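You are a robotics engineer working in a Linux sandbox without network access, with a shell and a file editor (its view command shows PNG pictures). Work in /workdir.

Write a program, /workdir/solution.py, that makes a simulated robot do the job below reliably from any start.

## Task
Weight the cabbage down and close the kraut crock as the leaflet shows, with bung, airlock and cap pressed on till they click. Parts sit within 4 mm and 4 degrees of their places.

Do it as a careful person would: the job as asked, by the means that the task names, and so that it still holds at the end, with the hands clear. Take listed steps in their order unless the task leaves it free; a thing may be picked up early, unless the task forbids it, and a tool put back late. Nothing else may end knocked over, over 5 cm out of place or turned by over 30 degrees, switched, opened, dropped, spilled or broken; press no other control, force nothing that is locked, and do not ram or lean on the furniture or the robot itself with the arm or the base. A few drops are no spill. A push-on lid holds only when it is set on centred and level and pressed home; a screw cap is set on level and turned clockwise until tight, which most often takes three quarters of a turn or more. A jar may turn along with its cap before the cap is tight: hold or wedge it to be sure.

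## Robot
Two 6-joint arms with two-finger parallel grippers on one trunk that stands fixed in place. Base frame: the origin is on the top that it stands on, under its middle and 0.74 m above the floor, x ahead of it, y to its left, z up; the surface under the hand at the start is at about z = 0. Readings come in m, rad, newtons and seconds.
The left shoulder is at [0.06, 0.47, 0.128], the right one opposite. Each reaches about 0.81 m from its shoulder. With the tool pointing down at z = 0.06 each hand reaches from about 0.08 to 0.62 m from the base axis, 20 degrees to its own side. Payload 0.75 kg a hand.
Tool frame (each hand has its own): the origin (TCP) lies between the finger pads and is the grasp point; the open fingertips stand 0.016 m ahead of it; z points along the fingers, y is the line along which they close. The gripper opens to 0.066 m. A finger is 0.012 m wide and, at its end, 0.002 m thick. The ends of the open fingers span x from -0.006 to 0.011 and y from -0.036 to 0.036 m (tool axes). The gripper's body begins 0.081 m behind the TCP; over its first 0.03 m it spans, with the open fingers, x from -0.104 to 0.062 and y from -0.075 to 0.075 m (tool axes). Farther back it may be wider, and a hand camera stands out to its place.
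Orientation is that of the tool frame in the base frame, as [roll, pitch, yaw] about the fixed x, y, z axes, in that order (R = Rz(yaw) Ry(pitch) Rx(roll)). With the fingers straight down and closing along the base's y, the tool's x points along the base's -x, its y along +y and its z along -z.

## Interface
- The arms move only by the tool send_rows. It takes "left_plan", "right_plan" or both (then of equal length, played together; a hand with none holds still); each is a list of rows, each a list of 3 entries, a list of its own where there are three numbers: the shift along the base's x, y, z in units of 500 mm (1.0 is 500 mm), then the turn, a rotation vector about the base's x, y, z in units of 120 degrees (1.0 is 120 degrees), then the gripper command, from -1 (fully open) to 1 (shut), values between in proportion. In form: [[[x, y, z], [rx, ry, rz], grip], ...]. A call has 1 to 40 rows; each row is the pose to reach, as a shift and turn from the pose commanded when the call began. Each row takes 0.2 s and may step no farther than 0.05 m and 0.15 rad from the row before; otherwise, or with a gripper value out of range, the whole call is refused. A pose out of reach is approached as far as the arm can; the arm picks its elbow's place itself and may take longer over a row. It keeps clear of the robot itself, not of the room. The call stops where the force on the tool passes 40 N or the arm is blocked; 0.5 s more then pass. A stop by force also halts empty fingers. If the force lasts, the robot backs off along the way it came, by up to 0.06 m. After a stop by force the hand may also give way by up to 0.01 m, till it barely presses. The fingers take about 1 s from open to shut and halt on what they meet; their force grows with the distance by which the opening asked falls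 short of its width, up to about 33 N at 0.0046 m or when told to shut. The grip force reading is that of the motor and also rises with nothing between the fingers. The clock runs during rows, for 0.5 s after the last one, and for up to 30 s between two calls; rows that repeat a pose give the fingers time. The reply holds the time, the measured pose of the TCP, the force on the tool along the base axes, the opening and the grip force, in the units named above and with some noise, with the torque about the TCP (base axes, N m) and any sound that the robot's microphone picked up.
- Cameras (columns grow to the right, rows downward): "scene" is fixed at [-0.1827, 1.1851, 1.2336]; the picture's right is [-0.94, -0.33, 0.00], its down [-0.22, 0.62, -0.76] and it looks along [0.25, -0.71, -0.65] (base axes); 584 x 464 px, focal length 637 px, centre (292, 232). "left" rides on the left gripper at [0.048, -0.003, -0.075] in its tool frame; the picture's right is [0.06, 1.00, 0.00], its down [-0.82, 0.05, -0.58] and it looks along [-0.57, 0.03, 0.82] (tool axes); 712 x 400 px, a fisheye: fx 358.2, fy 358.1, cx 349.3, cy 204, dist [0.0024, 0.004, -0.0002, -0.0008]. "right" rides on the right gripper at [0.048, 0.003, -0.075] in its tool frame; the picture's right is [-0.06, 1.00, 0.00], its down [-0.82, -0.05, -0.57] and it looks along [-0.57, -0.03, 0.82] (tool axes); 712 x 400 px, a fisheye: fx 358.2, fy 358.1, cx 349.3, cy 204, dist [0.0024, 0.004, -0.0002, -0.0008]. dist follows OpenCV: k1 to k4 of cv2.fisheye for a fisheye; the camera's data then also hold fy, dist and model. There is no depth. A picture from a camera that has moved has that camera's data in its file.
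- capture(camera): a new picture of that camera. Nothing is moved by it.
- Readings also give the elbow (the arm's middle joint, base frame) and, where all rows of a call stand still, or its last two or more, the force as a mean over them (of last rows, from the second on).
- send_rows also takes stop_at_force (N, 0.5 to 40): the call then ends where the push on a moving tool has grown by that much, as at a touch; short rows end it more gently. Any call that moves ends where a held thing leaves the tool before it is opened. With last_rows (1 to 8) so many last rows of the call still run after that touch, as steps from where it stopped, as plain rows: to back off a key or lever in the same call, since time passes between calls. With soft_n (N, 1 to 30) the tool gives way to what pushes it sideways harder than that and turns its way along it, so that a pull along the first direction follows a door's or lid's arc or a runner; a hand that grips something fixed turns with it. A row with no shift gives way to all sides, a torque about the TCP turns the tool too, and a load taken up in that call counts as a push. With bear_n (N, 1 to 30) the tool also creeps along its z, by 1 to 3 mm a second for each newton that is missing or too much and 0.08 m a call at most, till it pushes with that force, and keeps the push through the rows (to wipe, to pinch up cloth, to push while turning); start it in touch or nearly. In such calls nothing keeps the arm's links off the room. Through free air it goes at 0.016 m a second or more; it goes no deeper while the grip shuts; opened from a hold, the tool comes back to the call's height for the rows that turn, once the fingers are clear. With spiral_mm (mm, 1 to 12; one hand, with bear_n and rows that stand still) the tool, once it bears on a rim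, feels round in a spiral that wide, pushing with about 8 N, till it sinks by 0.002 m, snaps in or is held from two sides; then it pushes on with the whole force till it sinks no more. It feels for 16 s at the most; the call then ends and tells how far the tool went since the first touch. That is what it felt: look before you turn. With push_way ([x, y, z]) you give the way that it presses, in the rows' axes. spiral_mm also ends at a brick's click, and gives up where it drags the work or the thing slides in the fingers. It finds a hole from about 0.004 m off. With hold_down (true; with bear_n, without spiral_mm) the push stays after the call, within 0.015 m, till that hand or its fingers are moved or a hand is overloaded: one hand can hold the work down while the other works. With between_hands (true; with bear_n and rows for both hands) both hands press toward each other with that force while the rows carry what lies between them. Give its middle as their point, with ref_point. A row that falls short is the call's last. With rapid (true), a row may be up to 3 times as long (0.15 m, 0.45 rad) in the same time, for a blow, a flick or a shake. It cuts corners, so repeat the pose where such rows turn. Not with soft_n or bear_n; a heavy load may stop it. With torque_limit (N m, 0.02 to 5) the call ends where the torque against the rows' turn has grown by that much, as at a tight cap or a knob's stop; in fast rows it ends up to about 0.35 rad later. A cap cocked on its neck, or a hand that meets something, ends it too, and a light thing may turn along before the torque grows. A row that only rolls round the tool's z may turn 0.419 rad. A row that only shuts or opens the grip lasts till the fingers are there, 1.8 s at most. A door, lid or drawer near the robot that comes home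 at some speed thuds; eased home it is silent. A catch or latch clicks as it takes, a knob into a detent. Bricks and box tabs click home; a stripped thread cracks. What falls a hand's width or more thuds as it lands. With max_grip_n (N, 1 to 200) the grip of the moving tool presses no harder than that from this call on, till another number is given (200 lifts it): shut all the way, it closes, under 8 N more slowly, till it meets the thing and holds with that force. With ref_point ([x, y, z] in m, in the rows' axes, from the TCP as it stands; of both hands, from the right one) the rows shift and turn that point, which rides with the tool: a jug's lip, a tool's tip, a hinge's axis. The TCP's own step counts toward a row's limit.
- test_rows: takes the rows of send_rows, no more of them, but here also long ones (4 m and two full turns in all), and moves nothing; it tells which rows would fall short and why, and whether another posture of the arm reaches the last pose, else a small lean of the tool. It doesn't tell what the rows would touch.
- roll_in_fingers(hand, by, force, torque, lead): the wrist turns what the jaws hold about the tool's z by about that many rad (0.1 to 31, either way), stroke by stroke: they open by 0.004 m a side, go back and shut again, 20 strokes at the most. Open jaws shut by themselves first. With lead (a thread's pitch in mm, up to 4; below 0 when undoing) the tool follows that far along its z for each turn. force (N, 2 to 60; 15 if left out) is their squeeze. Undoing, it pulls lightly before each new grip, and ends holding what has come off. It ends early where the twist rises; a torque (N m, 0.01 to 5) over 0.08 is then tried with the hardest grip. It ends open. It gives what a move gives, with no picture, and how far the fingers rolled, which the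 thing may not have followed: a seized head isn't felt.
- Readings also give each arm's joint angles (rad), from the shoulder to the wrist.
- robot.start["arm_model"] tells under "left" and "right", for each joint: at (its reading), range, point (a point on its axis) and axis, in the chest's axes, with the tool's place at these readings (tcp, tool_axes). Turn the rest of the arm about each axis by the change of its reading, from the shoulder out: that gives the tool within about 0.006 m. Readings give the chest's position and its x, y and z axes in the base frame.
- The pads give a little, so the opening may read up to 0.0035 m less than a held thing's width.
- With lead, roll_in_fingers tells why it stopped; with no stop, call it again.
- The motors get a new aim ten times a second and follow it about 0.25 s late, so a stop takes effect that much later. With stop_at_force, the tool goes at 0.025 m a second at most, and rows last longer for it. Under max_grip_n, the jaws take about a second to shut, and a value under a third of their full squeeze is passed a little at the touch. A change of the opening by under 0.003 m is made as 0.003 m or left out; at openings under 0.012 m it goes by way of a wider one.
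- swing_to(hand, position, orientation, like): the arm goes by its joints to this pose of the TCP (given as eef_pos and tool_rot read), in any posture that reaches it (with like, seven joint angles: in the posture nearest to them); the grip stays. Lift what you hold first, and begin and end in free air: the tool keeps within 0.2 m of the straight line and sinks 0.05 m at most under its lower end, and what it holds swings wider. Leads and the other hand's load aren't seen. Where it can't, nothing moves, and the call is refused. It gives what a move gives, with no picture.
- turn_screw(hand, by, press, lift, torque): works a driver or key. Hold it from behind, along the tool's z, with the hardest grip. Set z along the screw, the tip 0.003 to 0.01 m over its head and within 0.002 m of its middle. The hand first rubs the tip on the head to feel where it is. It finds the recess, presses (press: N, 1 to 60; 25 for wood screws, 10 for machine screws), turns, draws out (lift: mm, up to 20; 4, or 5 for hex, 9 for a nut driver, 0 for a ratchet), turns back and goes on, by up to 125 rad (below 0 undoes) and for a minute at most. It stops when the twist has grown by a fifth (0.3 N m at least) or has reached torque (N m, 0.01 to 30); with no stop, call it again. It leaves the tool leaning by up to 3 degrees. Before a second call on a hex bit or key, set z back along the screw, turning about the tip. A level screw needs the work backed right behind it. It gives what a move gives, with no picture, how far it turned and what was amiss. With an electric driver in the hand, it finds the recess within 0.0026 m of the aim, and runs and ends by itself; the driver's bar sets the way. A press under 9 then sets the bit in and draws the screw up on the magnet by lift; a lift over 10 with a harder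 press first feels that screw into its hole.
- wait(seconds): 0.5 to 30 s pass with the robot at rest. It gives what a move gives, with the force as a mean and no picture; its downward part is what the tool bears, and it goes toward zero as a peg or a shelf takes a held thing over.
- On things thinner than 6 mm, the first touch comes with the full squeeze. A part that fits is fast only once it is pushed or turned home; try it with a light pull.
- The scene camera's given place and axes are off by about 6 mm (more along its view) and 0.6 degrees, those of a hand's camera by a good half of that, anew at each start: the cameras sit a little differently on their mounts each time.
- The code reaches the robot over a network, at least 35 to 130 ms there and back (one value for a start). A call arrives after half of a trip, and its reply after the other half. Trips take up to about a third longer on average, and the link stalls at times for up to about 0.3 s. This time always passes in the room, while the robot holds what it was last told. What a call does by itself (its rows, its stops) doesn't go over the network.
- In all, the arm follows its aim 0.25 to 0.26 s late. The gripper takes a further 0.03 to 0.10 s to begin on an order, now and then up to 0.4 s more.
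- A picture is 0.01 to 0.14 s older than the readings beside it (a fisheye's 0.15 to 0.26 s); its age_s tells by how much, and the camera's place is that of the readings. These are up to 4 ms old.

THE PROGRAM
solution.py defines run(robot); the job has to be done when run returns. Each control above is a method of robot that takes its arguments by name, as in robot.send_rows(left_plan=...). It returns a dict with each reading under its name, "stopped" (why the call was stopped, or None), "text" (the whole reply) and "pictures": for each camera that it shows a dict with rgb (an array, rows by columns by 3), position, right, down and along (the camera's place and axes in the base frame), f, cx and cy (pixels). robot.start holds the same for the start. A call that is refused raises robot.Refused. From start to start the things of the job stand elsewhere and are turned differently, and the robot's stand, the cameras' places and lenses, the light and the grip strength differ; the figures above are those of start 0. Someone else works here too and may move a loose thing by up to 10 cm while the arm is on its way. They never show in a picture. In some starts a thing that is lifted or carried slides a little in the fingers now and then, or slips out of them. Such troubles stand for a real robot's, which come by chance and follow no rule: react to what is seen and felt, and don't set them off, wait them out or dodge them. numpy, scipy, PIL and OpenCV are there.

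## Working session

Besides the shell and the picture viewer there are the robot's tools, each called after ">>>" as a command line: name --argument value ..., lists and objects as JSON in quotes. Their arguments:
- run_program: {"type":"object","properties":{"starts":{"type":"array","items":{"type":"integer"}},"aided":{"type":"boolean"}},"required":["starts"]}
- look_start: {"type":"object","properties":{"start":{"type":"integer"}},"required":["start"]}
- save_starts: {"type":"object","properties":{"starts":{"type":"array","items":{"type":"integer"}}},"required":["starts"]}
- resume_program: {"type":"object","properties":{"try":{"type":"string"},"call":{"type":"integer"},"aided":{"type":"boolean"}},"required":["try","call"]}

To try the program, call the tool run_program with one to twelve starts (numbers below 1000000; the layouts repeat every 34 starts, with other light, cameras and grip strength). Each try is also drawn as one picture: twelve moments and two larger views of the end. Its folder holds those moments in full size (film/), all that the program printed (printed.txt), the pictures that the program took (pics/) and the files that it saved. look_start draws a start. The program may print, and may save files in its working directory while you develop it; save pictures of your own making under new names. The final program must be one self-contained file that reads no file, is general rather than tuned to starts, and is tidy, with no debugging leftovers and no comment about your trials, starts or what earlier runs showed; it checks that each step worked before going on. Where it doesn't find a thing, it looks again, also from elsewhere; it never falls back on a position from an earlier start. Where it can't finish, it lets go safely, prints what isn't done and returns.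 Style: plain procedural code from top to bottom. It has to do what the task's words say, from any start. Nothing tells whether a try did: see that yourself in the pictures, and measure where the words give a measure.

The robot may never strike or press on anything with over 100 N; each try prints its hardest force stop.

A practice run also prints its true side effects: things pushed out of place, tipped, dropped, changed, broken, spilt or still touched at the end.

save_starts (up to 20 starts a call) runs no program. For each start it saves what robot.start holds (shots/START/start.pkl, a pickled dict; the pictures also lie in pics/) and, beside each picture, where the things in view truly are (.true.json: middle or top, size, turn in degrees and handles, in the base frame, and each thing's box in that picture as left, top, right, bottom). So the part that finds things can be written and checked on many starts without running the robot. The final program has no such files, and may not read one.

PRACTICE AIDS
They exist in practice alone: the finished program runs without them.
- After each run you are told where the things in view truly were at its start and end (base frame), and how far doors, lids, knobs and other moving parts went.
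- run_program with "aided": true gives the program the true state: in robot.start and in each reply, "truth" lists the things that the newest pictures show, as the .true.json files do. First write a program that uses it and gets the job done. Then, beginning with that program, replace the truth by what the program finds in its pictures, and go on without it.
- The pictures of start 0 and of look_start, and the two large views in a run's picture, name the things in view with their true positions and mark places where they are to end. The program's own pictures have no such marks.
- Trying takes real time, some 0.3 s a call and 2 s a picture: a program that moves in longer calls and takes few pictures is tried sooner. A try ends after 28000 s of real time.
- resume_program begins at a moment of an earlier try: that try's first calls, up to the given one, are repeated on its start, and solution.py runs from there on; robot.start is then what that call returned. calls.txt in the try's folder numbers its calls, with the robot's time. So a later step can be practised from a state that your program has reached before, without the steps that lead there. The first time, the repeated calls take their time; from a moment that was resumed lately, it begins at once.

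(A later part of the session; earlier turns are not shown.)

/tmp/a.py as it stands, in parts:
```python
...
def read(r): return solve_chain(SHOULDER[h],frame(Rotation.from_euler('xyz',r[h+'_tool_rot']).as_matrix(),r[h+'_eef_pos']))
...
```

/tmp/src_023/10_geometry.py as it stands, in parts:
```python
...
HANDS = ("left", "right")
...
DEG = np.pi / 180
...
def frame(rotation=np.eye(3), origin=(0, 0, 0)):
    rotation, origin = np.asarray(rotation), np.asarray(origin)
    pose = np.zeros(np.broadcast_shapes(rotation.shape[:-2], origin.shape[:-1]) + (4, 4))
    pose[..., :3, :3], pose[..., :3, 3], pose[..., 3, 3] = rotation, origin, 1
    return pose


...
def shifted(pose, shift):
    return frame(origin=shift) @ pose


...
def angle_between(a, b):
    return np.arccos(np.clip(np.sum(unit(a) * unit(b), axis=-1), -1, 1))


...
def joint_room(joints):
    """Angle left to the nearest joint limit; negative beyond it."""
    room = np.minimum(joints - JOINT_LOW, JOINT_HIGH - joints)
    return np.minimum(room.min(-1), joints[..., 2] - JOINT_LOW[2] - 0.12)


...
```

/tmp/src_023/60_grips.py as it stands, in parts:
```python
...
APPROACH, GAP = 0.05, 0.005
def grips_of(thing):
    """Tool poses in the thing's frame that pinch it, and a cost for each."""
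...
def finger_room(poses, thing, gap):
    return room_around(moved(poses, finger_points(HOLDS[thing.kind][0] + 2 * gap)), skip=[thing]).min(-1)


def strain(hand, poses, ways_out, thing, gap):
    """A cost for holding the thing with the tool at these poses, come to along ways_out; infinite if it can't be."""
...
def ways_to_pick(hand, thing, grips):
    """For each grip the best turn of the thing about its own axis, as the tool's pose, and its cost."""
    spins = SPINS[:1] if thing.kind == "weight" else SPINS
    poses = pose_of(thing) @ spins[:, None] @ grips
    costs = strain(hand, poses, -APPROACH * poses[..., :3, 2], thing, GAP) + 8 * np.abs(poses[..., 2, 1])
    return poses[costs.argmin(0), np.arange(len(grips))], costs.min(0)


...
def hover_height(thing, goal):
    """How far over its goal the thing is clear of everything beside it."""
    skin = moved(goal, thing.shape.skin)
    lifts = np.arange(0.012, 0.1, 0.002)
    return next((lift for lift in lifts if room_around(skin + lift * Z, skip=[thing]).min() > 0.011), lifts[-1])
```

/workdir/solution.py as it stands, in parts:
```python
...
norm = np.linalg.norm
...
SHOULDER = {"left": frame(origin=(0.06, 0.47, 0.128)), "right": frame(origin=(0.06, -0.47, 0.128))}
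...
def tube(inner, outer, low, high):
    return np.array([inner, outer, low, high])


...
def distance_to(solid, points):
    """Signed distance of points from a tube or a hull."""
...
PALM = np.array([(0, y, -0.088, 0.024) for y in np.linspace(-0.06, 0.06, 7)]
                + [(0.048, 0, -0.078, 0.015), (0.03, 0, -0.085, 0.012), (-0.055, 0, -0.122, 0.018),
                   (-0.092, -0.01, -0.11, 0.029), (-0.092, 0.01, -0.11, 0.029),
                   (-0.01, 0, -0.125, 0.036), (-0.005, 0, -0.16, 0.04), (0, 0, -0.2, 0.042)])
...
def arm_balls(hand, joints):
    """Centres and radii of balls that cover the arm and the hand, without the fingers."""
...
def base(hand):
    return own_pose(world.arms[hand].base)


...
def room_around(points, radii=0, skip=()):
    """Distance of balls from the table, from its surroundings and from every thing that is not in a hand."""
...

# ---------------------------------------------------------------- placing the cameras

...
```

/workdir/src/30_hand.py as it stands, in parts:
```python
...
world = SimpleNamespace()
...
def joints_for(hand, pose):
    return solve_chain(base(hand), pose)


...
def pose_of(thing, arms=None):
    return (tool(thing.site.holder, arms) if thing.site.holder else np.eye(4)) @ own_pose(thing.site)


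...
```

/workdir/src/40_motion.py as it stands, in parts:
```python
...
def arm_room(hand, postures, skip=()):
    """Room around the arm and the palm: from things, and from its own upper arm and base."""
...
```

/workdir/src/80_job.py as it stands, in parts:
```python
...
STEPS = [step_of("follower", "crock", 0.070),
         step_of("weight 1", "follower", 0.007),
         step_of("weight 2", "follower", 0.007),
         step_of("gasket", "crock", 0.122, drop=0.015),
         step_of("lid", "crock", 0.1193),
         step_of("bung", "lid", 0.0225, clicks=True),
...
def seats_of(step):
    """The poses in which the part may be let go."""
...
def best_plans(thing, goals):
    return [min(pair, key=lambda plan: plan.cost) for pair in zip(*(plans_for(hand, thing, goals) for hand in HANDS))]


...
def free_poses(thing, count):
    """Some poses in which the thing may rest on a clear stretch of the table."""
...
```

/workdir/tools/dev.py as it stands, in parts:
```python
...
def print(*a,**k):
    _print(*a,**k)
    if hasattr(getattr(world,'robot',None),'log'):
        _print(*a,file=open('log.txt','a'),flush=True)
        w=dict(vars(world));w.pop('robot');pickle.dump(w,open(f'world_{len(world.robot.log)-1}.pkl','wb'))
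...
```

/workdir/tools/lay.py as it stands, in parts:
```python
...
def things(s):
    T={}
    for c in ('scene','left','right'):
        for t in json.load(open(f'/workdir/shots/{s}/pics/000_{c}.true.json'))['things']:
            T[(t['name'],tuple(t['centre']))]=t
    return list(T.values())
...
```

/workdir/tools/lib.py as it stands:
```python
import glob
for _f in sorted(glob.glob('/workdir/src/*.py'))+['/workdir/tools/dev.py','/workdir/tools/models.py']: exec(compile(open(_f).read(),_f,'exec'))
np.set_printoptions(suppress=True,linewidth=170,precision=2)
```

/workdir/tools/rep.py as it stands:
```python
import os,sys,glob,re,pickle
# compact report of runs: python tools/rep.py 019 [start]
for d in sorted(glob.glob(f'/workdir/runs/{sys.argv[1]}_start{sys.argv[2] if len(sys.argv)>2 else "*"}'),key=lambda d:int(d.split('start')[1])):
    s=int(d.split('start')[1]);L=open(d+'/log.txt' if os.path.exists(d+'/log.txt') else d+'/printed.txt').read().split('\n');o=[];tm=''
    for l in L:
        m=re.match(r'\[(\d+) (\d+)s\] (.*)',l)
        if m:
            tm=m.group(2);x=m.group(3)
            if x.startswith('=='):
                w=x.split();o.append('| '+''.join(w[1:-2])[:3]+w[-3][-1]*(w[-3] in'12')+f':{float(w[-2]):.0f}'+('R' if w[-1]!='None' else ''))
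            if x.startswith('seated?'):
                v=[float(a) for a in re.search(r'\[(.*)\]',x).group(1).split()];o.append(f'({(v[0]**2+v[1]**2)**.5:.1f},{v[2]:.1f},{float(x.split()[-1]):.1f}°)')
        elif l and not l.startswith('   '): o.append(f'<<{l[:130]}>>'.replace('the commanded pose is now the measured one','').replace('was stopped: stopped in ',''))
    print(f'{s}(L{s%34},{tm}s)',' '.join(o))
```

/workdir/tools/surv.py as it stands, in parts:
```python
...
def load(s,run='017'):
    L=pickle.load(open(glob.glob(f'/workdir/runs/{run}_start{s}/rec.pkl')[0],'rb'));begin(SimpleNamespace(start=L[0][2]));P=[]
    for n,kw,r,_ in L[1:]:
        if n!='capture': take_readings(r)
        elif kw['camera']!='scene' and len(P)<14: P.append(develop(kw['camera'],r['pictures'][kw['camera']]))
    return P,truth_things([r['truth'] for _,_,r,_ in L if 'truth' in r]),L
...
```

```bash
cd /workdir && export OMP_NUM_THREADS=1 OPENBLAS_NUM_THREADS=1 && cat > /tmp/d1.py <<'EOF'
exec(open('/workdir/tools/lib.py').read())
vars(world).update(pickle.load(open('/workdir/runs/024_start267/world_149.pkl','rb')));world.robot=None
t=world.things['weight 2'];step=STEPS[2];seats=seats_of(step)
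for n,x in world.things.items(): print(n,pose_of(x)[:3,3]*1e3,np.arctan2(*pose_of(x)[1::-1,0])/DEG)
g,c=grips_of(t);print(len(g),hover_height(t,seats[0]))
for h in HANDS:
    p,pc=ways_to_pick(h,t,g);pl=strain(h,seats[0]@g,hover_height(t,seats[0])*Z,t,GAP/2)
    print(h,np.isfinite(pc).sum(),np.isfinite(pl).sum(),(np.isfinite(pc)&np.isfinite(pl)).sum())
    P=seats[0]@g
    for k in range(len(g)):
        q=joints_for(h,P[k]);q2=joints_for(h,shifted(P[k],hover_height(t,seats[0])*Z))
        if joint_room(q)>-.2 and finger_room(P[k],t,.0005)>-.002: print(k,round(angle_between(P[k][:3,2],-Z)/DEG),pc[k].round(1),pl[k].round(1),q,joint_room(q).round(2),joint_room(q2).round(2),(finger_room(P[k],t,.0005)*1e3).round(1),(arm_room(h,q,skip=[t])*1e3).round(1))
print(min(p.cost for p in best_plans(t,free_poses(t,300))))
EOF
python /tmp/d1.py
```

```text
left arm's base [ 60. 470.   0.] 0.0
right arm's base [  60. -470.    0.] 0.0
trunk [0. 0. 0.] 0.0
follower [272.41 -49.4   69.65] 119.81022060852365
lid [ 168.11 -254.91    0.15] 2.5923861017006895
gasket [410.39 144.59  16.  ] 0.12767168223175826
cap [448.5  -29.83   0.53] -0.19804230210324197
weight 1 [271.31 -50.39  77.05] -1.6690289155853808
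weight 2 [220.87 368.67   0.14] 41.39232752359729
crock [272.07 -49.46   0.15] 1.634951614747557
float [ 384.43 -416.89    0.48] -0.438569653708915
block [ 359.38 -235.77   -0.19] 107.75928832255177
cabbage 1 [299.78 563.7    0.38] -0.09659123212147255
cabbage 2 [493.49 548.32   0.08] -0.01044164303501801
tamper [ 486.28 -518.61   -0.1 ] 0.6406317274214843
salt box [ 305.27 -549.35   -0.49] 82.40347528327699
leaflet [631.68 -67.57   0.  ] -91.17260729907933
rest [412.02 144.95   0.22] 102.66097664246473
bung [ 369.68 -309.49    9.17] -70.23265922253348
airlock [ 329.84 -379.81   16.65] 48.33896105392635
66 0.054000000000000006
left 0 2 0
6 15 inf inf [-1.3   0.92  0.5   0.25  1.64  1.9 ] 0.1 -0.2 5.3 42.1
7 23 inf inf [-1.34  0.85  0.66  0.38  1.52  1.83] 0.26 -0.2 3.1 37.8
8 30 inf inf [-1.39  0.81  0.78  0.52  1.44  1.75] 0.34 0.13 -0.7 31.5
15 23 inf inf [-1.33  0.87  0.63  0.38  1.54 -1.29] 0.23 -0.2 4.7 21.8
16 15 inf inf [-1.29  0.95  0.44  0.25  1.67 -1.22] 0.04 -0.2 6.4 30.8
39 15 inf inf [-1.3   0.92  0.49  0.25  1.64  1.9 ] 0.09 -0.2 5.4 44.1
40 23 inf inf [-1.35  0.85  0.66  0.38  1.53  1.83] 0.26 -0.2 4.2 39.7
41 30 inf 5.6 [-1.39  0.81  0.77  0.52  1.45  1.75] 0.34 0.13 1.0 33.2
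51 38 inf inf [-1.42  0.8   0.84  0.65  1.4  -1.47] 0.35 0.25 -0.8 9.5
52 30 inf 3.6 [-1.38  0.82  0.75  0.51  1.46 -1.38] 0.33 0.07 2.3 15.4
53 23 inf inf [-1.34  0.87  0.62  0.38  1.54 -1.29] 0.22 -0.2 5.3 23.7
54 15 inf inf [-1.29  0.95  0.42  0.25  1.67 -1.22] 0.02 -0.2 6.7 32.8
right 0 32 0
1 23 inf 1.8 [ 0.93  0.46  1.34  0.31  1.57 -2.22] 0.53 0.37 4.6 21.8
2 15 inf 1.4 [ 0.98  0.4   1.4   0.21  1.47 -2.17] 0.63 0.46 6.3 30.8
3 8 inf 1.2 [ 1.03  0.35  1.46  0.11  1.38 -2.11] 0.72 0.55 7.5 39.7
4 0 inf 1.0 [ 1.08  0.31  1.53 -0.01  1.3  -2.03] 0.8 0.63 8.3 46.4
5 8 inf 1.1 [ 1.14  0.28  1.59 -0.14  1.23 -1.93] 0.76 0.71 6.6 45.1
6 15 inf 1.3 [ 1.2   0.25  1.64 -0.28  1.17 -1.81] 0.7 0.7 5.3 42.1
7 23 inf 1.6 [ 1.26  0.24  1.7  -0.43  1.12 -1.68] 0.64 0.64 3.1 37.8
8 30 inf inf [ 1.32  0.23  1.75 -0.59  1.1  -1.54] 0.58 0.58 -0.7 31.5
15 23 inf 1.6 [ 1.24  0.24  1.68 -0.43  1.13  1.44] 0.66 0.66 4.7 21.8
16 15 inf 1.3 [ 1.18  0.26  1.63 -0.28  1.17  1.31] 0.72 0.72 6.4 30.8
17 8 inf 1.1 [ 1.12  0.28  1.57 -0.14  1.23  1.2 ] 0.78 0.7 7.6 39.8
18 0 inf 1.1 [ 1.07  0.32  1.51 -0.01  1.3   1.1 ] 0.8 0.63 8.2 46.4
19 8 inf 1.2 [1.01 0.37 1.45 0.11 1.39 1.02] 0.71 0.55 6.5 45.1
20 15 inf 1.4 [0.96 0.42 1.38 0.21 1.48 0.96] 0.62 0.46 5.1 42.1
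21 23 inf 1.8 [0.92 0.48 1.32 0.31 1.57 0.91] 0.53 0.37 3.0 37.8
22 30 inf inf [0.88 0.54 1.26 0.4  1.67 0.88] 0.43 0.28 -0.8 31.4
32 38 inf inf [ 0.85  0.59  1.2   0.49  1.77 -2.27] 0.33 0.19 -0.8 9.8
33 30 inf 2.6 [ 0.89  0.52  1.26  0.4   1.67 -2.25] 0.43 0.28 2.3 15.5
34 23 inf 1.8 [ 0.93  0.46  1.33  0.31  1.58 -2.22] 0.52 0.37 5.2 23.7
35 15 inf 1.4 [ 0.97  0.4   1.39  0.21  1.48 -2.17] 0.62 0.46 6.6 32.7
36 8 inf 1.1 [ 1.03  0.35  1.46  0.11  1.39 -2.11] 0.71 0.55 8.4 41.6
37 0 inf 1.0 [ 1.08  0.31  1.52 -0.01  1.31 -2.03] 0.79 0.63 9.6 48.4
38 8 inf 1.1 [ 1.14  0.27  1.58 -0.14  1.23 -1.93] 0.76 0.7 7.5 47.1
39 15 inf 1.2 [ 1.2   0.25  1.64 -0.28  1.17 -1.81] 0.7 0.7 5.4 44.1
40 23 inf 1.5 [ 1.26  0.23  1.7  -0.43  1.13 -1.68] 0.64 0.64 4.2 39.7
41 30 inf 4.3 [ 1.32  0.23  1.75 -0.59  1.11 -1.54] 0.58 0.58 1.0 33.2
51 38 inf inf [ 1.36  0.24  1.78 -0.74  1.11  1.73] 0.54 0.54 -0.8 9.5
52 30 inf 2.3 [ 1.3   0.23  1.73 -0.58  1.11  1.58] 0.6 0.6 2.3 15.4
53 23 inf 1.6 [ 1.24  0.24  1.68 -0.43  1.13  1.44] 0.66 0.65 5.3 23.7
54 15 inf 1.2 [ 1.18  0.25  1.63 -0.28  1.18  1.31] 0.72 0.71 6.7 32.8
55 8 inf 1.1 [ 1.12  0.28  1.57 -0.14  1.24  1.2 ] 0.78 0.7 8.5 41.7
56 0 inf 1.0 [ 1.07  0.32  1.51 -0.01  1.31  1.1 ] 0.79 0.62 9.5 48.4
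57 8 inf 1.1 [1.01 0.36 1.44 0.11 1.39 1.02] 0.71 0.54 7.4 47.1
58 15 inf 1.4 [0.96 0.42 1.38 0.21 1.49 0.96] 0.61 0.45 5.3 44.0
59 23 inf 1.7 [0.92 0.48 1.31 0.31 1.58 0.91] 0.52 0.36 4.0 39.7
60 30 inf 4.6 [0.88 0.54 1.25 0.4  1.68 0.88] 0.42 0.28 1.0 33.1
inf
```

```bash
cd /workdir && grep -v "  find [^w]\|lower" runs/024_start258/log.txt | sed -n '/== weight 2/,/== gasket/p' | cut -c1-200; echo; grep -v "  find [^w]\|lower" runs/024_start237/log.txt | sed -n '/== weight 1/,/== weight 2/p' | cut -c1-200;  grep "TRUTH weight" runs/024_start236/log.txt
```

```text
[143 451s] == weight 2 3.9463 None
[143 451s]    left lean 22.9011 22.5 [-0.9  0.2  2.1 -0.2  1.3 -0.3] [-1.1  0.7  0.9 -0.2  1.2 -2.6]
[147 466s]     support [np.True_, np.True_]
Placing the weight 2: the weight 2 is not where it was.
[164 515s]   find weight 2 [(2.38, [0.73, 0.49, 0.62, 0.69], [300.0, 287.0, 0.0], 0)]
[168 526s] == weight 2 5.2988 None
[168 526s]    left lean 22.2327 22.5 [-0.7  0.3  1.9 -0.1  1.3 -0.2] [-1.1  0.7  0.9 -0.2  1.2 -2.6]
[171 536s]     support [np.True_, np.True_]
[177 543s] gripped weight 2 0.0125 30.9 [ 0.6 -0.1  0.2  0.1  0.4 -0.1]
[180 548s]     gauge ['left'] [67.3 64.2] [ 0.1 -0.2  0.   0.8 14.  -6.2]
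[180 548s]    TRUTH weight 2 [0.284, 0.263, 0.167] [0.15, 0.185] tilt 1 yaw 152.0 | est [297.7 288.7 150.7] tilt 1.1
[187 581s]     support [np.True_, False, np.True_, np.True_]
[187 581s]     gauge ['right', 'left'] [58.9 58.6] [ 0.2  0.1 -0.  13.5 -3.7 18.3]
[187 581s]    TRUTH weight 2 [0.31, -0.1, 0.147] [0.129, 0.164] tilt 1 yaw -89.0 | est [ 277.  -101.1  128.6] tilt 1.1
[190 585s] aligned [-0.4 -0.1 47.8 -1.5  1.6 -0.2]
[199 596s]       opened 0.0205 0.0205 0.1
[203 602s] seated? weight 2 2 [-0.3  2.4 -2.2] 1.1893
[203 602s]    TRUTH weight 2 [0.251, -0.101, 0.094] [0.077, 0.11] tilt 0 yaw 90.0 | est [276.2 -98.9  74.9] tilt 1.1
[203 603s] == weight 2 2.9899 None
[203 603s]    right lean 1.0978 0.0001 [ 1.   0.4  1.5 -0.   1.3 -0.6] [ 1.   0.4  1.5 -0.   1.3 -0.6]
[208 623s]     support [False, np.True_]
Placing the weight 2: the weight 2 is not where it was.
[224 684s]   find weight 2 [(1.8, [0.54, 0.58, 0.51, 0.54], [275.0, -99.0, 76.0], 0), (1.41, [0.59, 0.55, 0.49, 0.53], [275.0, -100.0, 76.0], 0)]
[227 698s] == weight 2 3.1678 None
[227 698s]    right lean 7.3938 7.5 [1.  0.3 1.6 0.1 1.2 2.5] [0.9 0.3 1.6 0.1 1.2 2.5]
[231 710s]     support [False, np.True_]
[237 717s] gripped weight 2 0.0125 30.5 [ 0.1 -0.2 -0.9 -0.2 -1.1 -1. ]
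[240 722s]     gauge ['right'] [50.6 51.2] [ 1.1 -0.5 -1.6 17.1 28.3 -3.2]
[240 722s]    TRUTH weight 2 [0.308, -0.098, 0.17] [0.153, 0.188] tilt 1 yaw -89.0 | est [ 274.7 -100.5  154. ] tilt 0.6
[244 728s]     support [np.True_, False, np.True_, np.True_]
[244 728s]     gauge ['left', 'right'] [49.1 50.1] [ -0.8   0.8   1.1 -25.8 -15.   -4.8]
[244 728s]    TRUTH weight 2 [0.309, -0.099, 0.147] [0.129, 0.165] tilt 1 yaw -89.0 | est [ 276.9 -102.2  129.4] tilt 1.8
[245 730s] aligned [ 0.2 -0.9 46.9  2.4 -2.3  1.6]
[258 746s]       opened 0.0205 0.0205 0.1
[262 752s] seated? weight 2 2 [-0.4  0.1 -1.6] 1.2802
[262 752s]    TRUTH weight 2 [0.251, -0.101, 0.094] [0.077, 0.11] tilt 0 yaw 91.0 | est [ 276.2 -101.2   75.5] tilt 0.9
[262 758s] == gasket 3.7588 None

[105 429s] == weight 1 4.3979 None
[105 429s]    left lean 22.2686 22.5 [-0.8  0.   2.3 -0.5  0.6  1.1] [-1.3  0.7  0.9  0.   1.1 -0. ]
[109 443s]     support [np.True_, np.True_]
Placing the weight 1: the weight 1 is not where it was.
[127 504s]   find weight 1 [(2.61, [0.67, 0.59, 0.72, 0.66], [263.0, 243.0, -0.0], 1), (0.66, [0.38, 0.2, 0.2], [375.0, 123.0, 16.0], 0)]
[130 515s] == weight 1 4.5771 None
[130 515s]    left lean 22.7026 22.5 [-0.9  0.3  1.9  0.2  1.3 -2.7] [-1.5  0.8  0.8  0.1  1.2 -0.2]
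[133 527s]     support [np.True_, np.True_]
[139 534s] gripped weight 1 0.0126 33.0 [-0.4  0.2  0.5 -0.4 -0.5 -0.9]
[142 539s]     gauge ['left'] [47.1 52.1] [ -0.1   0.4  -1.2  -0.4 -34.2  21.3]
[142 539s]    TRUTH weight 1 [0.295, 0.243, 0.169] [0.152, 0.186] tilt 1 yaw -86.0 | est [262.  243.3 153.3] tilt 2.3
Placing the weight 1: the weight 1 can't be set down as it is held.
[146 549s]     gauge ['left'] [51.6 51. ] [ 0.5  0.1  0.  -4.8 12.6 -4. ]
[146 549s]    TRUTH weight 1 [0.296, 0.242, 0.181] [0.164, 0.198] tilt 0 yaw -86.0 | est [262.1 242.3 165.2] tilt 1.3
[149 566s]     gauge ['left'] [33.  48.7] [ -1.6  -0.5   6.8  -2.9 -62.  -54.2]
[149 566s]    TRUTH weight 1 [0.182, 0.192, 0.038] [0.014, 0.061] tilt 7 yaw 15.0 | est [187.8 165.7  21.7] tilt 3.8
[155 573s]       opened 0.0206 0.0204 0.1
[163 594s] == weight 1 4.0689 None
[163 594s]    left lean 22.3468 22.5 [-0.9  0.1  2.2 -0.4  1.1  2.2] [-1.5  0.8  0.8  0.1  1.2 -0.2]
[167 607s]     support [np.True_, np.True_]
[173 614s] gripped weight 1 0.0126 33.3 [-1.3  0.4 -0.2 -2.3  0.5  0.9]
[176 619s]     gauge ['left'] [59.9 61.4] [  1.   -0.2  -0.   17.   10.1 -14.6]
[176 619s]    TRUTH weight 1 [0.186, 0.193, 0.167] [0.15, 0.185] tilt 1 yaw 13.0 | est [190.  166.6 150.2] tilt 2.9
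[181 636s]     support [np.True_, False, np.True_, np.True_]
[181 636s]     gauge ['right', 'left'] [56.6 55.2] [  0.4   0.2  -0.9 -20.1 -10.7  18.1]
[181 636s]    TRUTH weight 1 [0.146, -0.153, 0.142] [0.124, 0.16] tilt 2 yaw 104.0 | est [ 174.9 -143.1  125.7] tilt 1.4
[186 642s] aligned [ 0.5  0.4 45.7  5.2  1.8  3. ]
[195 652s]       opened 0.0206 0.0204 0.1
[199 658s] seated? weight 1 2 [-0.7 -0.5 -0.1] 0.8369
[199 658s]    TRUTH weight 1 [0.145, -0.156, 0.094] [0.077, 0.11] tilt 0 yaw 105.0 | est [ 173.4 -145.1   76.9] tilt 0.8
[199 658s] == weight 2 4.024 None
[158 566s]    TRUTH weight 1 [0.419, 0.362, 0.163] [0.145, 0.182] tilt 2 yaw -30.0 | est [395.9 337.4 147.5] tilt 1.8
[195 677s]    TRUTH weight 1 [0.308, 0.007, 0.17] [0.153, 0.188] tilt 1 yaw -77.0 | est [273.9   0.5 153. ] tilt 1.0
[200 695s]    TRUTH weight 1 [0.288, -0.03, 0.139] [0.12, 0.158] tilt 2 yaw -165.0 | est [275.5  -1.3 121.1] tilt 2.8
[226 726s]    TRUTH weight 1 [0.288, -0.03, 0.094] [0.077, 0.11] tilt 0 yaw -165.0 | est [275.7  -0.8  75.3] tilt 0.4
[242 754s]    TRUTH weight 2 [0.254, 0.347, 0.169] [0.152, 0.186] tilt 0 yaw 58.0 | est [273.8 331.9 152.6] tilt 0.6
[247 766s]    TRUTH weight 2 [0.273, 0.029, 0.144] [0.127, 0.162] tilt 1 yaw 15.0 | est [276.8   0.7 128. ] tilt 0.5
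[265 788s]    TRUTH weight 2 [0.27, 0.029, 0.094] [0.077, 0.11] tilt 0 yaw 15.0 | est [274.    0.1  77. ] tilt 1.5
```

```bash
cd /workdir && export OMP_NUM_THREADS=1 OPENBLAS_NUM_THREADS=1 && cat > tools/hist.py <<'EOF'
# python tools/hist.py RUN name : changes of a part's true pose
import sys,pickle,numpy as np
L=pickle.load(open(f'/workdir/runs/{sys.argv[1]}/rec.pkl','rb'));seen=[]
for i,(n,kw,r,_) in enumerate(L):
    if n in('capture','start'):
        for t in r.get('truth',[]):
            if any(a in t['name'] for a in sys.argv[2:]):
                k=(t['name'],tuple(t['centre']),t['tilt'])
                if k not in seen: seen.append(k);print(i,t['name'],t['centre'],t['tilt'],t['yaw'])
EOF
for s in 236 237 239; do python tools/hist.py 024_start$s follower "kraut crock"; done; sed -n '/== follower/,/== weight 1/p' runs/024_start237/log.txt | cut -c1-150
cat > /tmp/d1.py <<'EOF'
exec(open('/workdir/tools/lib.py').read())
vars(world).update(pickle.load(open('/workdir/runs/024_start267/world_149.pkl','rb')));world.robot=None
t=world.things['weight 2'];h='left'
g,c=grips_of(t);P=pose_of(t)@g
for k in range(33):
    q=joints_for(h,P[k]);q2=joints_for(h,P[k]@frame(origin=-APPROACH*Z))
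    if joint_room(q)>-.3: print(k,round(angle_between(P[k][:3,2],-Z)/DEG),q,q2,joint_room(q).round(2),joint_room(q2).round(2),(finger_room(P[k],t,.0005)*1e3).round(1),(arm_room(h,q,skip=[t])*1e3).round(1),(arm_room(h,q2,skip=[t])*1e3).round(1))
EOF
python /tmp/d1.py; python - <<'EOF'
import pickle
s=pickle.load(open('/workdir/shots/0/start.pkl','rb'))
for j in s['arm_model']['left']['joints'] if 'joints' in s['arm_model']['left'] else [s['arm_model']['left']]: print(j)
EOF
```

```text
0 kraut crock [0.28, 0.0, 0.066] 0 -90.0
0 wooden follower [0.25, 0.181, 0.022] 0 -15.0
70 wooden follower [0.248, 0.182, 0.175] 0 -16.0
74 wooden follower [0.278, 0.001, 0.149] 1 89.0
101 wooden follower [0.28, -0.001, 0.092] 0 85.0
172 wooden follower [0.277, 0.0, 0.092] 0 83.0
0 kraut crock [0.175, -0.146, 0.066] 0 -176.0
0 wooden follower [0.171, 0.044, 0.022] 0 -179.0
78 wooden follower [0.172, 0.044, 0.167] 1 -179.0
82 wooden follower [0.176, -0.146, 0.154] 1 74.0
104 wooden follower [0.174, -0.148, 0.092] 0 74.0
0 kraut crock [0.232, -0.001, 0.066] 0 -88.0
0 wooden follower [0.215, 0.169, 0.022] 0 -76.0
79 wooden follower [0.215, 0.168, 0.176] 1 -77.0
82 wooden follower [0.232, 0.0, 0.152] 1 -76.0
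103 wooden follower [0.231, 0.0, 0.092] 0 -75.0
217 kraut crock [0.232, -0.002, 0.066] 0 -87.0
217 wooden follower [0.23, -0.001, 0.092] 0 -74.0
[65 362s] == follower 2.3814 None
[65 362s]    right lean 0.1673 0.0001 [1.4 0.7 1.1 0.  1.3 0.3] [1.2 0.  1.9 0.  1.2 2. ]
[68 373s]     support [np.True_]
[75 380s] gripped follower 0.0147 32.9 [ 0.3 -0.1 -1.3  1.1 -0.  -2.5]
[78 386s]     gauge ['right'] [54.3 54. ] [ 0.9 -0.1 -0.6  4.7  8.  -6.8]
[78 386s]    TRUTH follower [0.172, 0.044, 0.167] [0.145, 0.19] tilt 1 yaw -179.0 | est [169.2  44.5 146.3] tilt 1.5
[83 400s]     support [np.True_, np.True_]
[83 400s]     gauge ['left', 'right'] [66.3 66.6] [-0.1  0.1  0.1 -1.1 -1.4  1. ]
[83 400s]    TRUTH follower [0.176, -0.146, 0.154] [0.131, 0.176] tilt 1 yaw 74.0 | est [ 175.7 -143.9  132.8] tilt 0.2
[84 401s] aligned [ 0.6  0.4 55.1 -2.2  1.1  0.9]
[85 402s]       lower 0 [ 0.4  0.2 52.   0.6  0.9  1.3] [1.2 2.7 3.4] 0.0147 0
[86 403s]       lower 0 [ 0.1 -0.2 49.   0.6  0.8  0.8] [-0.1  1.5  4.5] 0.0147 0
[87 404s]       lower 0 [ 0.4 -1.1 44.9 -0.3 -1.4  0.3] [ 0.5 -0.2  3.2] 0.0147 0
[88 405s]       lower 0 [-1.  -0.1 41.6  2.9 -3.7 -0.2] [0.4 0.6 4.2] 0.0147 0
[89 407s]       lower 0 [-0.3  0.4 38.2  4.4 -2.5 -0.8] [-0.4  0.8  4.1] 0.0147 0
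[90 408s]       lower 0 [ 0.2  1.2 34.8  5.7 -4.  -1.3] [-0.8  1.4  3.6] 0.0147 0
[91 409s]       lower 0 [ 0.2  1.3 31.4  4.4 -2.8  0.2] [0.4 1.6 4.5] 0.0147 0
[92 410s]       lower 0 [-1.2  0.8 26.9  0.9  3.4  0.4] [ 0.1 -1.2  3.1] 0.0147 0
[93 411s]       lower 0 [-0.   0.7 23.4  0.8  0.4 -0.1] [0.2 1.4 4.5] 0.0147 0
[94 412s]       lower 0 [ 0.3  1.  19.8  0.8  0.2 -0.6] [-0.6  0.8  3.9] 0.0147 0
[95 413s]       lower 0 [-0.  -0.2 16.   0.8 -0.1  0.8] [0.2 1.6 4.9] 0.0147 0
[96 414s]       lower 0 [ 0.4 -0.7 12.2 -0.   0.5 -1.8] [-0.9  0.3  4.1] 0.0147 0
[97 415s]       lower 0 [ 0.5 -0.6  8.8 -0.1  0.3 -2.3] [0.2 0.3 4.5] 0.0147 0
[98 416s]       lower 0 [ 0.3 -1.3  4.9 -1.  -0.6 -4.9] [0.3 0.2 4.4] 0.0147 0
[99 418s]       lower 0 [-0.5 -1.3  0.6 -2.4 -2.3  2.5] [-0.2 -0.1  4.3] 0.0147 0
[101 420s]       opened 0.0236 0.0237 0.1
[105 426s] seated? follower 2 [-0.5 -1.5 -0.4] 0.1596
[105 426s]    TRUTH follower [0.174, -0.148, 0.092] [0.07, 0.113] tilt 0 yaw 74.0 | est [ 173.7 -145.6   69.9] tilt 0.2
[105 429s] == weight 1 4.3979 None
0 68 [-1.61  0.26  2.65  0.77  1.34 -3.  ] [-1.75  0.22  2.54  0.62  1.48 -2.93] -0.1 -0.03 0.6 -42.5 -17.4
1 23 [-1.01 -0.44  2.76  0.5   0.93 -2.06] [-1.14 -0.58  2.65  0.41  1.19 -2.05] 0.09 0.2 18.4 -48.6 -33.7
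2 15 [-0.83 -0.49  2.75  0.34  0.88 -1.78] [-0.92 -0.63  2.64  0.29  1.14 -1.77] 0.1 0.21 18.9 -45.3 -27.9
3 8 [-0.65 -0.49  2.73  0.16  0.86 -1.47] [-0.69 -0.64  2.62  0.14  1.12 -1.47] 0.12 0.23 19.5 -40.2 -24.5
4 1 [-0.47 -0.46  2.71 -0.01  0.87 -1.19] [-0.47 -0.6   2.59 -0.01  1.12 -1.19] 0.14 0.26 20.2 -33.7 -23.7
5 8 [-0.32 -0.4   2.67 -0.16  0.92 -0.94] [-0.28 -0.53  2.56 -0.13  1.16 -0.94] 0.18 0.29 19.6 -26.1 -22.8
6 15 [-0.19 -0.32  2.64 -0.27  0.98 -0.74] [-0.13 -0.43  2.52 -0.23  1.21 -0.75] 0.21 0.33 19.1 -17.8 -9.3
7 22 [-0.09 -0.23  2.6  -0.34  1.06 -0.59] [-0.02 -0.32  2.48 -0.29  1.28 -0.61] 0.25 0.37 18.7 -26.0 4.4
8 30 [-0.01 -0.13  2.56 -0.4   1.14 -0.48] [ 0.07 -0.2   2.43 -0.34  1.34 -0.5 ] 0.29 0.42 18.5 -37.5 -18.5
9 37 [ 0.06 -0.02  2.52 -0.43  1.21 -0.39] [ 0.13 -0.08  2.39 -0.37  1.4  -0.41] 0.33 0.46 18.3 -41.4 -41.9
10 45 [ 0.1   0.08  2.47 -0.46  1.29 -0.32] [ 0.18  0.04  2.34 -0.39  1.47 -0.34] 0.38 0.51 18.4 -37.9 -48.8
11 52 [ 0.14  0.19  2.43 -0.47  1.37 -0.26] [ 0.22  0.17  2.29 -0.41  1.53 -0.29] 0.42 0.56 18.5 -21.4 -49.2
12 60 [ 0.17  0.3   2.38 -0.49  1.45 -0.21] [ 0.24  0.29  2.24 -0.42  1.6  -0.25] 0.47 0.5 18.8 -37.4 -36.5
13 67 [ 0.19  0.41  2.34 -0.5   1.52 -0.17] [ 0.26  0.41  2.19 -0.43  1.67 -0.21] 0.51 0.43 19.2 -50.0 -44.6
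14 67 [ 0.18  0.38  2.35 -0.5   1.54  2.96] [ 0.26  0.39  2.2  -0.44  1.68  2.92] -0.06 -0.02 18.4 -46.5 -42.0
15 22 [-0.11 -0.26  2.61 -0.35  1.07  2.53] [-0.04 -0.34  2.49 -0.3   1.28  2.51] 0.24 0.36 18.4 -13.9 -0.3
16 15 [-0.22 -0.35  2.65 -0.27  0.99  2.37] [-0.16 -0.45  2.53 -0.23  1.22  2.36] 0.2 0.32 18.9 -22.4 -14.3
17 8 [-0.36 -0.42  2.68 -0.16  0.92  2.17] [-0.32 -0.55  2.57 -0.14  1.17  2.16] 0.17 0.28 19.5 -30.4 -24.5
18 1 [-0.52 -0.47  2.71 -0.01  0.88  1.91] [-0.51 -0.61  2.6  -0.01  1.13  1.91] 0.14 0.25 20.2 -37.4 -23.7
19 8 [-0.69 -0.49  2.74  0.17  0.86  1.62] [-0.74 -0.64  2.63  0.14  1.12  1.62] 0.11 0.22 19.6 -43.2 -25.4
20 15 [-0.88 -0.48  2.75  0.34  0.88  1.32] [-0.97 -0.62  2.64  0.29  1.15  1.32] 0.1 0.21 19.1 -47.3 -29.7
21 23 [-1.06 -0.43  2.76  0.49  0.93  1.04] [-1.18 -0.56  2.65  0.41  1.19  1.05] 0.09 0.2 18.7 -49.8 -36.4
22 30 [-1.21 -0.34  2.76  0.6   1.    0.8 ] [-1.36 -0.46  2.65  0.49  1.25  0.83] 0.09 0.2 18.5 -50.5 -45.4
23 38 [-1.34 -0.23  2.75  0.68  1.06  0.6 ] [-1.49 -0.34  2.64  0.55  1.3   0.64] 0.1 0.21 18.2 -49.9 -42.5
24 45 [-1.44 -0.11  2.73  0.72  1.13  0.44] [-1.6  -0.2   2.62  0.58  1.34  0.49] 0.12 0.23 14.9 -48.2 -35.5
25 53 [-1.52  0.02  2.71  0.75  1.19  0.31] [-1.67 -0.05  2.6   0.6   1.38  0.37] 0.14 0.23 10.5 -46.0 -28.1
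26 60 [-1.58  0.16  2.68  0.76  1.26  0.21] [-1.72  0.1   2.57  0.61  1.42  0.27] 0.17 0.18 4.3 -43.6 -21.2
27 68 [-1.62  0.3   2.65  0.77  1.32  0.12] [-1.76  0.26  2.53  0.62  1.47  0.19] 0.2 0.14 0.7 -45.3 -26.2
28 68 [-1.62  0.26  2.65  0.76  1.34 -3.  ] [-1.76  0.22  2.53  0.62  1.49 -2.93] -0.1 -0.03 0.8 -41.8 -16.1
29 60 [-1.57  0.12  2.68  0.76  1.28 -2.91] [-1.72  0.07  2.57  0.61  1.45 -2.85] -0.01 0.05 6.5 -44.3 -22.5
30 53 [-1.51 -0.01  2.71  0.75  1.22 -2.8 ] [-1.66 -0.08  2.6   0.6   1.41 -2.75] 0.1 0.15 12.8 -46.9 -29.8
31 45 [-1.43 -0.15  2.74  0.72  1.15 -2.67] [-1.58 -0.23  2.62  0.58  1.36 -2.62] 0.11 0.23 18.1 -49.0 -37.4
32 38 [-1.32 -0.27  2.75  0.68  1.08 -2.5 ] [-1.47 -0.37  2.64  0.55  1.32 -2.47] 0.1 0.21 19.4 -50.4 -44.4
{'at': [0.95976, 0.65747, 0.0, 0.5058, 0.00105, 1.99613, 0.95592], 'range': [[-3.05433, 3.05433], [-1.81514, 1.22173], [0.0, 0.0], [0.03491, 3.10669], [-3.05433, 3.05433], [-1.8326, 2.19911], [-3.05433, 3.05433]], 'point': [[0.06, 0.47, -0.048], [0.06, 0.47, 0.0], [0.06, 0.47, 0.0], [0.1922, 0.2812, 0.2011], [0.2976, 0.1308, 0.2803], [0.3503, 0.0556, 0.32], [0.3491, 0.0571, 0.2153]], 'axis': [[0.0, 0.0, -1.0], [0.819, 0.5738, 0.0], [0.0, 0.0, 0.0], [0.819, 0.5738, 0.0], [-0.5268, 0.752, -0.3963], [0.8193, 0.5734, -0.001], [0.0111, -0.0141, 0.9998]], 'slides': [False, False, False, False, False, False, False], 'tcp': [0.3481, 0.0585, 0.1203], 'tool_axes': [[-0.9999, 0.0034, 0.0103], [0.0036, 0.9999, 0.014], [-0.0103, 0.0141, -0.9998]]}
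```

```bash
cd /workdir && export OMP_NUM_THREADS=1 OPENBLAS_NUM_THREADS=1 && ls -d runs/*start165 runs/*start63 runs/*start97; python tools/rep.py 020 165; python tools/hist.py 020_start165 weight | head; grep -A2 "== weight" runs/020_start165/printed.txt | cut -c1-200; cat tools/sc.py; cat exp/selfcol.py; for s in 29; do python - <<'EOF'
import json,glob
for f in glob.glob('/workdir/shots/29/pics/*.true.json'):
    print([(t['centre'],t['yaw']) for t in json.load(open(f))['things'] if 'weight' in t['name']])
EOF
done
```

```text
runs/016_start63
runs/017_start97
runs/020_start165
165(L29,889s) | fol:2 (0.6,-0.3,0.1°) | wei1:3 <<weight 1: the left arm row 6 (left hand): the held thing left the tool; the commanded pose is now the meas>> | wei1:3 <<weight 1: the weight 1 is not where it was>> | wei1:3 (0.2,-0.8,0.3°) | wei2:5 <<weight 2: the left arm row 5 (left hand): the held thing left the tool; the commanded pose is now the meas>> | wei2:5 (0.9,-0.2,1.1°) | gas:3 (0.6,0.1,0.2°) | lid:2 (1.1,0.3,0.8°) | bun:5 (0.2,-0.3,0.2°) | air:8 (0.2,0.1,0.1°) | flo:3 <<float: the right arm finds no free way>> <<float: the right arm finds no free way>> <<float: the right arm finds no free way>> <<float: the right arm finds no free way>> <<float: the right arm finds no free way>> <<float: the right arm finds no free way>> <<float: the right arm finds no free way>> <<float: the right arm finds no free way>> <<Stopped: the float could not be put in its place. Not done: float, cap.>> <<The arms are not at rest: the right arm finds no free way.>>
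0 half weight [0.379, 0.356, 0.017] 0 31.0
0 half weight [0.202, 0.39, 0.017] 0 41.0
138 half weight [0.376, 0.358, 0.042] 1 31.0
145 half weight [0.378, 0.342, 0.017] 0 30.0
157 half weight [0.428, 0.307, 0.017] 0 29.0
180 half weight [0.425, 0.309, 0.039] 1 29.0
183 half weight [0.286, -0.025, 0.146] 1 -31.0
205 half weight [0.286, -0.026, 0.094] 0 -31.0
221 half weight [0.2, 0.389, 0.017] 0 41.0
236 half weight [0.199, 0.389, 0.045] 0 41.0
[128 377s] == weight 1 2.9205 None
[128 377s]    left lean 7.3439 7.5 [-0.4  0.1  2.2  0.1  0.8 -1. ] [-1.2  0.6  1.   0.1  1.4 -0.6]
[136 387s] gripped weight 1 0.0125 33.0 [ 0.3  0.3 -0.3  2.4  0.7  3. ]
--
[153 432s] == weight 1 3.0728 None
[153 432s]    left lean 6.9719 7.5 [-0.4  0.1  2.1  0.1  0.8 -1. ] [-1.2  0.6  1.   0.1  1.4 -0.6]
weight 1: the weight 1 is not where it was
--
[170 482s] == weight 1 2.8874 None
[170 482s]    left lean 6.5981 7.5 [-0.4  0.3  1.9  0.1  0.9 -1. ] [-1.2  0.6  1.   0.1  1.4 -0.6]
[178 498s] gripped weight 1 0.0125 33.1 [-0.1  0.3  0.2  1.  -2.9 -1.1]
--
[206 535s] == weight 2 5.2822 None
[207 539s]    left lean 29.427 30.0 [-0.  -0.2  2.6 -0.4  1.2  2.6] [-1.4  0.6  1.2  0.4  1.  -1. ]
[214 550s] gripped weight 2 0.0125 32.7 [-0.6 -0.4 -1.   0.3  1.9 -0.6]
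--
[227 585s] == weight 2 5.2896 None
[227 585s]    left lean 30.1126 30.0 [-0.  -0.1  2.5 -0.4  1.2  2.6] [-1.4  0.6  1.2  0.4  1.  -1. ]
[234 595s] gripped weight 2 0.0125 33.4 [-0.6  0.4 -1.3  1.1  6.2  5.5]
exec(open('/workdir/tools/lib.py').read())
import sys
import re
begin(SimpleNamespace(start=pickle.load(open('shots/18/start.pkl','rb'))))
out=pickle.load(open('runs/010_start18/sc.pkl','rb'));h='right';rows=[]
def rooms(Q):
    c,r=arm_balls(h,Q);T=tool_at(h,Q);tips=moved(T,np.vstack([finger_corners(OPEN,1),finger_corners(OPEN,-1)]));n=len(PALM)
    P=np.concatenate([c[:,:n],tips],1);R=np.r_[r[:n],np.zeros(tips.shape[1])];o=[]
    for name in("right arm's base","trunk"):
        t=world.things[name];o.append(np.min([(distance_to(s,moved(inv(pose_of(t)),P))-R).min(1) for s in t.shape.solids],0))
    _,ax,pt=chain(base(h),Q)
    def seg(a,b,P,R):
        d=(b-a)[:,None];t=np.clip(((P-a[:,None])*d).sum(2)/(d*d).sum(2),0,1);return (norm(P-a[:,None]-t[...,None]*d,axis=2)-R).min(1)
    o.append(seg(pt[:,1],pt[:,2],P,R));o.append(seg(pt[:,2],pt[:,3],c[:,10:12],r[10:12]));o.append(seg(pt[:,2],pt[:,3],c[:,:9],r[:9]))
    return np.array(o).T
F=[];B=[]
for Q,t in out:
    k=int(re.search(r'row (\d+)',t).group(1))-1 if 'body' in t else 30
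    R=np.c_[rooms(Q)*1e3,Q];F.append(R[:k])
    if k<30: B.append(R[k])
F=np.vstack(F);B=np.array(B);print('free min',np.sort(F[:,:5],0)[[0,5,20]].round())
th=np.array(eval(sys.argv[1])) if len(sys.argv)>1 else np.array([0,0,0,0,0])
m=(B[:,:5]>th).all(1);print('unexplained',m.sum(),'of',len(B),'free lost',(F[:,:5]<th).any(1).mean())
for b in B[m][:45]: print(b[:5].round(),b[5:],tool_at(h,b[5:])[:3,3])
def run(robot):
    begin(robot);h='right';rs=np.random.RandomState(0);out=[]
    q0=np.array([0.3,-0.2,1.6,0,1.5,0]);T0=tool_at(h,q0)
    r=robot.swing_to(hand=h,position=T0[:3,3].tolist(),orientation=Rotation.from_matrix(T0[:3,:3]).as_euler('xyz').tolist());take_readings(r);print(world.arms[h].read)
    while len(out)<420:
        m=len(out)%3
        q=rs.uniform(JOINT_LOW,JOINT_HIGH+(0,0,0.2,0,0.08,0));q[3]=rs.uniform(-1.4,1.4);q[0]=rs.uniform(-1.6,1.9)
        T=tool_at(h,q);p=T[:3,3];c,rad=arm_balls(h,q)
        if p[2]<0.0 or p[2]>0.45 or T[2,2]>0.1 or (c[:,2]-rad).min()<0: continue
        if m==0 and norm(p[:2]-(0.06,-0.47))>0.2: continue
        if m==1 and q[4]<1.85: continue
        if m==2 and (norm(p[:2])>0.2): continue
        Q=np.linspace(q0,q,31)[1:];S=[step_to(T0,t) for t in tool_at(h,Q)]
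        if max(norm(s[3:]) for s in S)>3.0: continue
        try: r=robot.test_rows(right_plan=[[(s[:3]/.5).tolist(),(s[3:]/120/DEG).tolist(),-1] for s in S]);out.append((Q,r['text']))
        except robot.Refused as e: out.append((Q,'REF'+str(e)))
    pickle.dump(out,open('sc.pkl','wb'))
[([0.379, 0.356, 0.017], 31.0), ([0.202, 0.39, 0.017], 41.0)]
[([0.379, 0.356, 0.017], 31.0), ([0.202, 0.39, 0.017], 41.0)]
[([0.379, 0.356, 0.017], 31.0), ([0.202, 0.39, 0.017], 41.0)]
```

```bash
cd /workdir && export OMP_NUM_THREADS=1 OPENBLAS_NUM_THREADS=1 && grep -h "left the tool\|not in the fingers\|not where" runs/01[89]_*/printed.txt runs/02[0134]_*/printed.txt | sed 's/stopped in row [0-9]*//; s/Placing the //; s/; the comm.*//; s/placing the //' | cut -c1-90 | sort | uniq -c | sort -rn; cat > /tmp/d1.py <<'EOF'
exec(open('/workdir/tools/lib.py').read())
vars(world).update(pickle.load(open('/workdir/runs/024_start267/world_149.pkl','rb')));world.robot=None
t=world.things['weight 2'];h='left';print(base(h)[:3,3]*1e3)
g,c=grips_of(t);P=pose_of(t)@g
for k in range(66):
    q=joints_for(h,P[k]);q2=joints_for(h,P[k]@frame(origin=-APPROACH*Z))
    if arm_room(h,q,skip=[t])>-.022:
        o=[]
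        for qq in(q,q2):
            C,r=arm_balls(h,qq);palm=C[:len(PALM)];d=distance_to(tube(0,0.113,-0.13,0.045),palm-SHOULDER[h][:3,3])-PALM[:,3];a=room_around(C[:len(PALM)],r[:len(PALM)],[t]);u=norm(palm[:,None]-C[len(PALM):len(PALM)+6],axis=-1).min(-1)-.04-PALM[:,3]
            T=world.things;keep=T.pop("left arm's base");b=room_around(C[:len(PALM)],r[:len(PALM)],[t]);T["left arm's base"]=keep
            o.append(f'own {d.min()*1e3:.0f}#{d.argmin()} things {a.min()*1e3:.0f}#{a.argmin()} nobase {b.min()*1e3:.0f}#{b.argmin()} {(palm[b.argmin()]*1e3).round()} upper {u.min()*1e3:.0f}')
        print(k,round(angle_between(P[k][:3,2],-Z)/DEG),(finger_room(P[k],t,.0005)*1e3).round(1),*o,sep=' | ')
EOF
python /tmp/d1.py; grep -n "def arm_room" -A8 runs/020_start165/solution.py; grep "find cabb" runs/020_start165/printed.txt
```

```text
      4 weight 1: the left arm was stopped:  (left hand): the held thing left the tool
      3 weight 1: the weight 1 is not where it was
      2 weight 2: the weight 2 is not where it was.
      2 weight 2: the left arm was stopped:  (left hand): the held thing left the tool
      2 weight 1: the weight 1 is not where it was.
      2 gasket: the left arm was stopped:  (left hand): the held thing left the tool
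      2 follower: the follower is not where it was
      2 follower: the crock is not where it was
      1 weight 2: the weight 2 is not where it was
      1 measuring the crock: the crock is not where it was
      1 lid: the lid is not where it was
      1 follower: the right arm was stopped:  (right hand): the held thing left the tool
      1 follower: the left arm was stopped:  (left hand): the held thing left the tool
      1 follower: the follower is not in the fingers
      1 follower: the crock is not where it was.
      1 float: the float is not where it was.
      1 float: the float is not where it was
      1 float: the float is not in the fingers
      1 cap: the cap is not where it was
[ 59.91 470.07 128.79]
6 | 15 | 19.1 | own -18#6 things -9#11 nobase -9#11 [283. 485. 118.] upper 73 | own -9#6 things 18#6 nobase 26#11 [292. 494. 166.] upper 74
11 | 52 | 18.5 | own 23#6 things -21#11 nobase -21#11 [307. 503.  24.] upper 104 | own 57#6 things -49#11 nobase -49#11 [336. 530.  54.] upper 123
15 | 22 | 18.4 | own -14#0 things 9#0 nobase 42#7 [253. 445.  91.] upper 69 | own -0#0 things 25#0 nobase 41#7 [267. 458. 137.] upper 80
39 | 15 | 21.0 | own -17#6 things -8#11 nobase -8#11 [283. 485. 120.] upper 72 | own -9#6 things 19#6 nobase 28#11 [292. 494. 168.] upper 75
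49 | 52 | 19.0 | own 20#0 things -4#13 nobase -4#13 [295. 483. 138.] upper 70 | own 54#10 things -13#7 nobase -13#7 [301. 486.  77.] upper 85
50 | 45 | 19.1 | own 12#10 things 15#13 nobase 15#13 [283. 473. 154.] upper 70 | own 42#0 things -7#7 nobase -7#7 [295. 482.  94.] upper 84
51 | 37 | 19.4 | own 4#10 things 27#0 nobase 28#7 [265. 455.  71.] upper 70 | own 29#0 things 7#7 nobase 7#7 [288. 475. 111.] upper 80
52 | 30 | 19.7 | own -4#0 things 19#0 nobase 34#7 [260. 450.  82.] upper 68 | own 15#0 things 24#7 nobase 24#7 [278. 468. 126.] upper 79
53 | 22 | 20.2 | own -13#0 things 10#0 nobase 42#7 [254. 445.  93.] upper 69 | own 0#0 things 26#0 nobase 42#7 [268. 459. 139.] upper 80
735:def arm_room(hand, postures, skip=()):
736-    """Room around the arm and the palm: from things, from its own upper arm and from the other arm."""
737-    centres, radii = arm_balls(hand, postures)
738-    palm, upper_arm = centres[..., :len(PALM), None, :], centres[..., None, len(PALM):len(PALM) + 6, :]
739-    own = (norm(palm - upper_arm, axis=-1) - PALM[:, 3:]).min((-1, -2)) - 0.04
740-    return np.minimum(room_around(centres[..., np.r_[:len(PALM), len(PALM) + 3:len(radii)], :],
741-                                  radii[np.r_[:len(PALM), len(PALM) + 3:len(radii)]], skip).min(-1), own)
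742-
743-
[38 169s]   find cabbage 1 0 [(np.float64(1.8), [0.55, 0.48, 0.45, 0.51, 0.41], [299.0, 564.0]), (np.float64(0.53), [0.37, 0.2, 0.2, 0.2], [493.0, 548.0])]
[38 173s]   find cabbage 2 0 [(np.float64(0.54), [0.37, 0.2, 0.2, 0.2], [493.0, 548.0]), (np.float64(0.29), [0.2, 0.2, 0.36, 0.2, 0.38], [402.0, 161.0])]
[54 248s]   find cabbage 2 0 [(np.float64(0.9), [0.37, 0.2, 0.36, 0.35, 0.36], [496.0, 546.0]), (np.float64(0.03), [0.2, 0.2, 0.2, 0.2, 0.2], [172.0, -262.0])]
```

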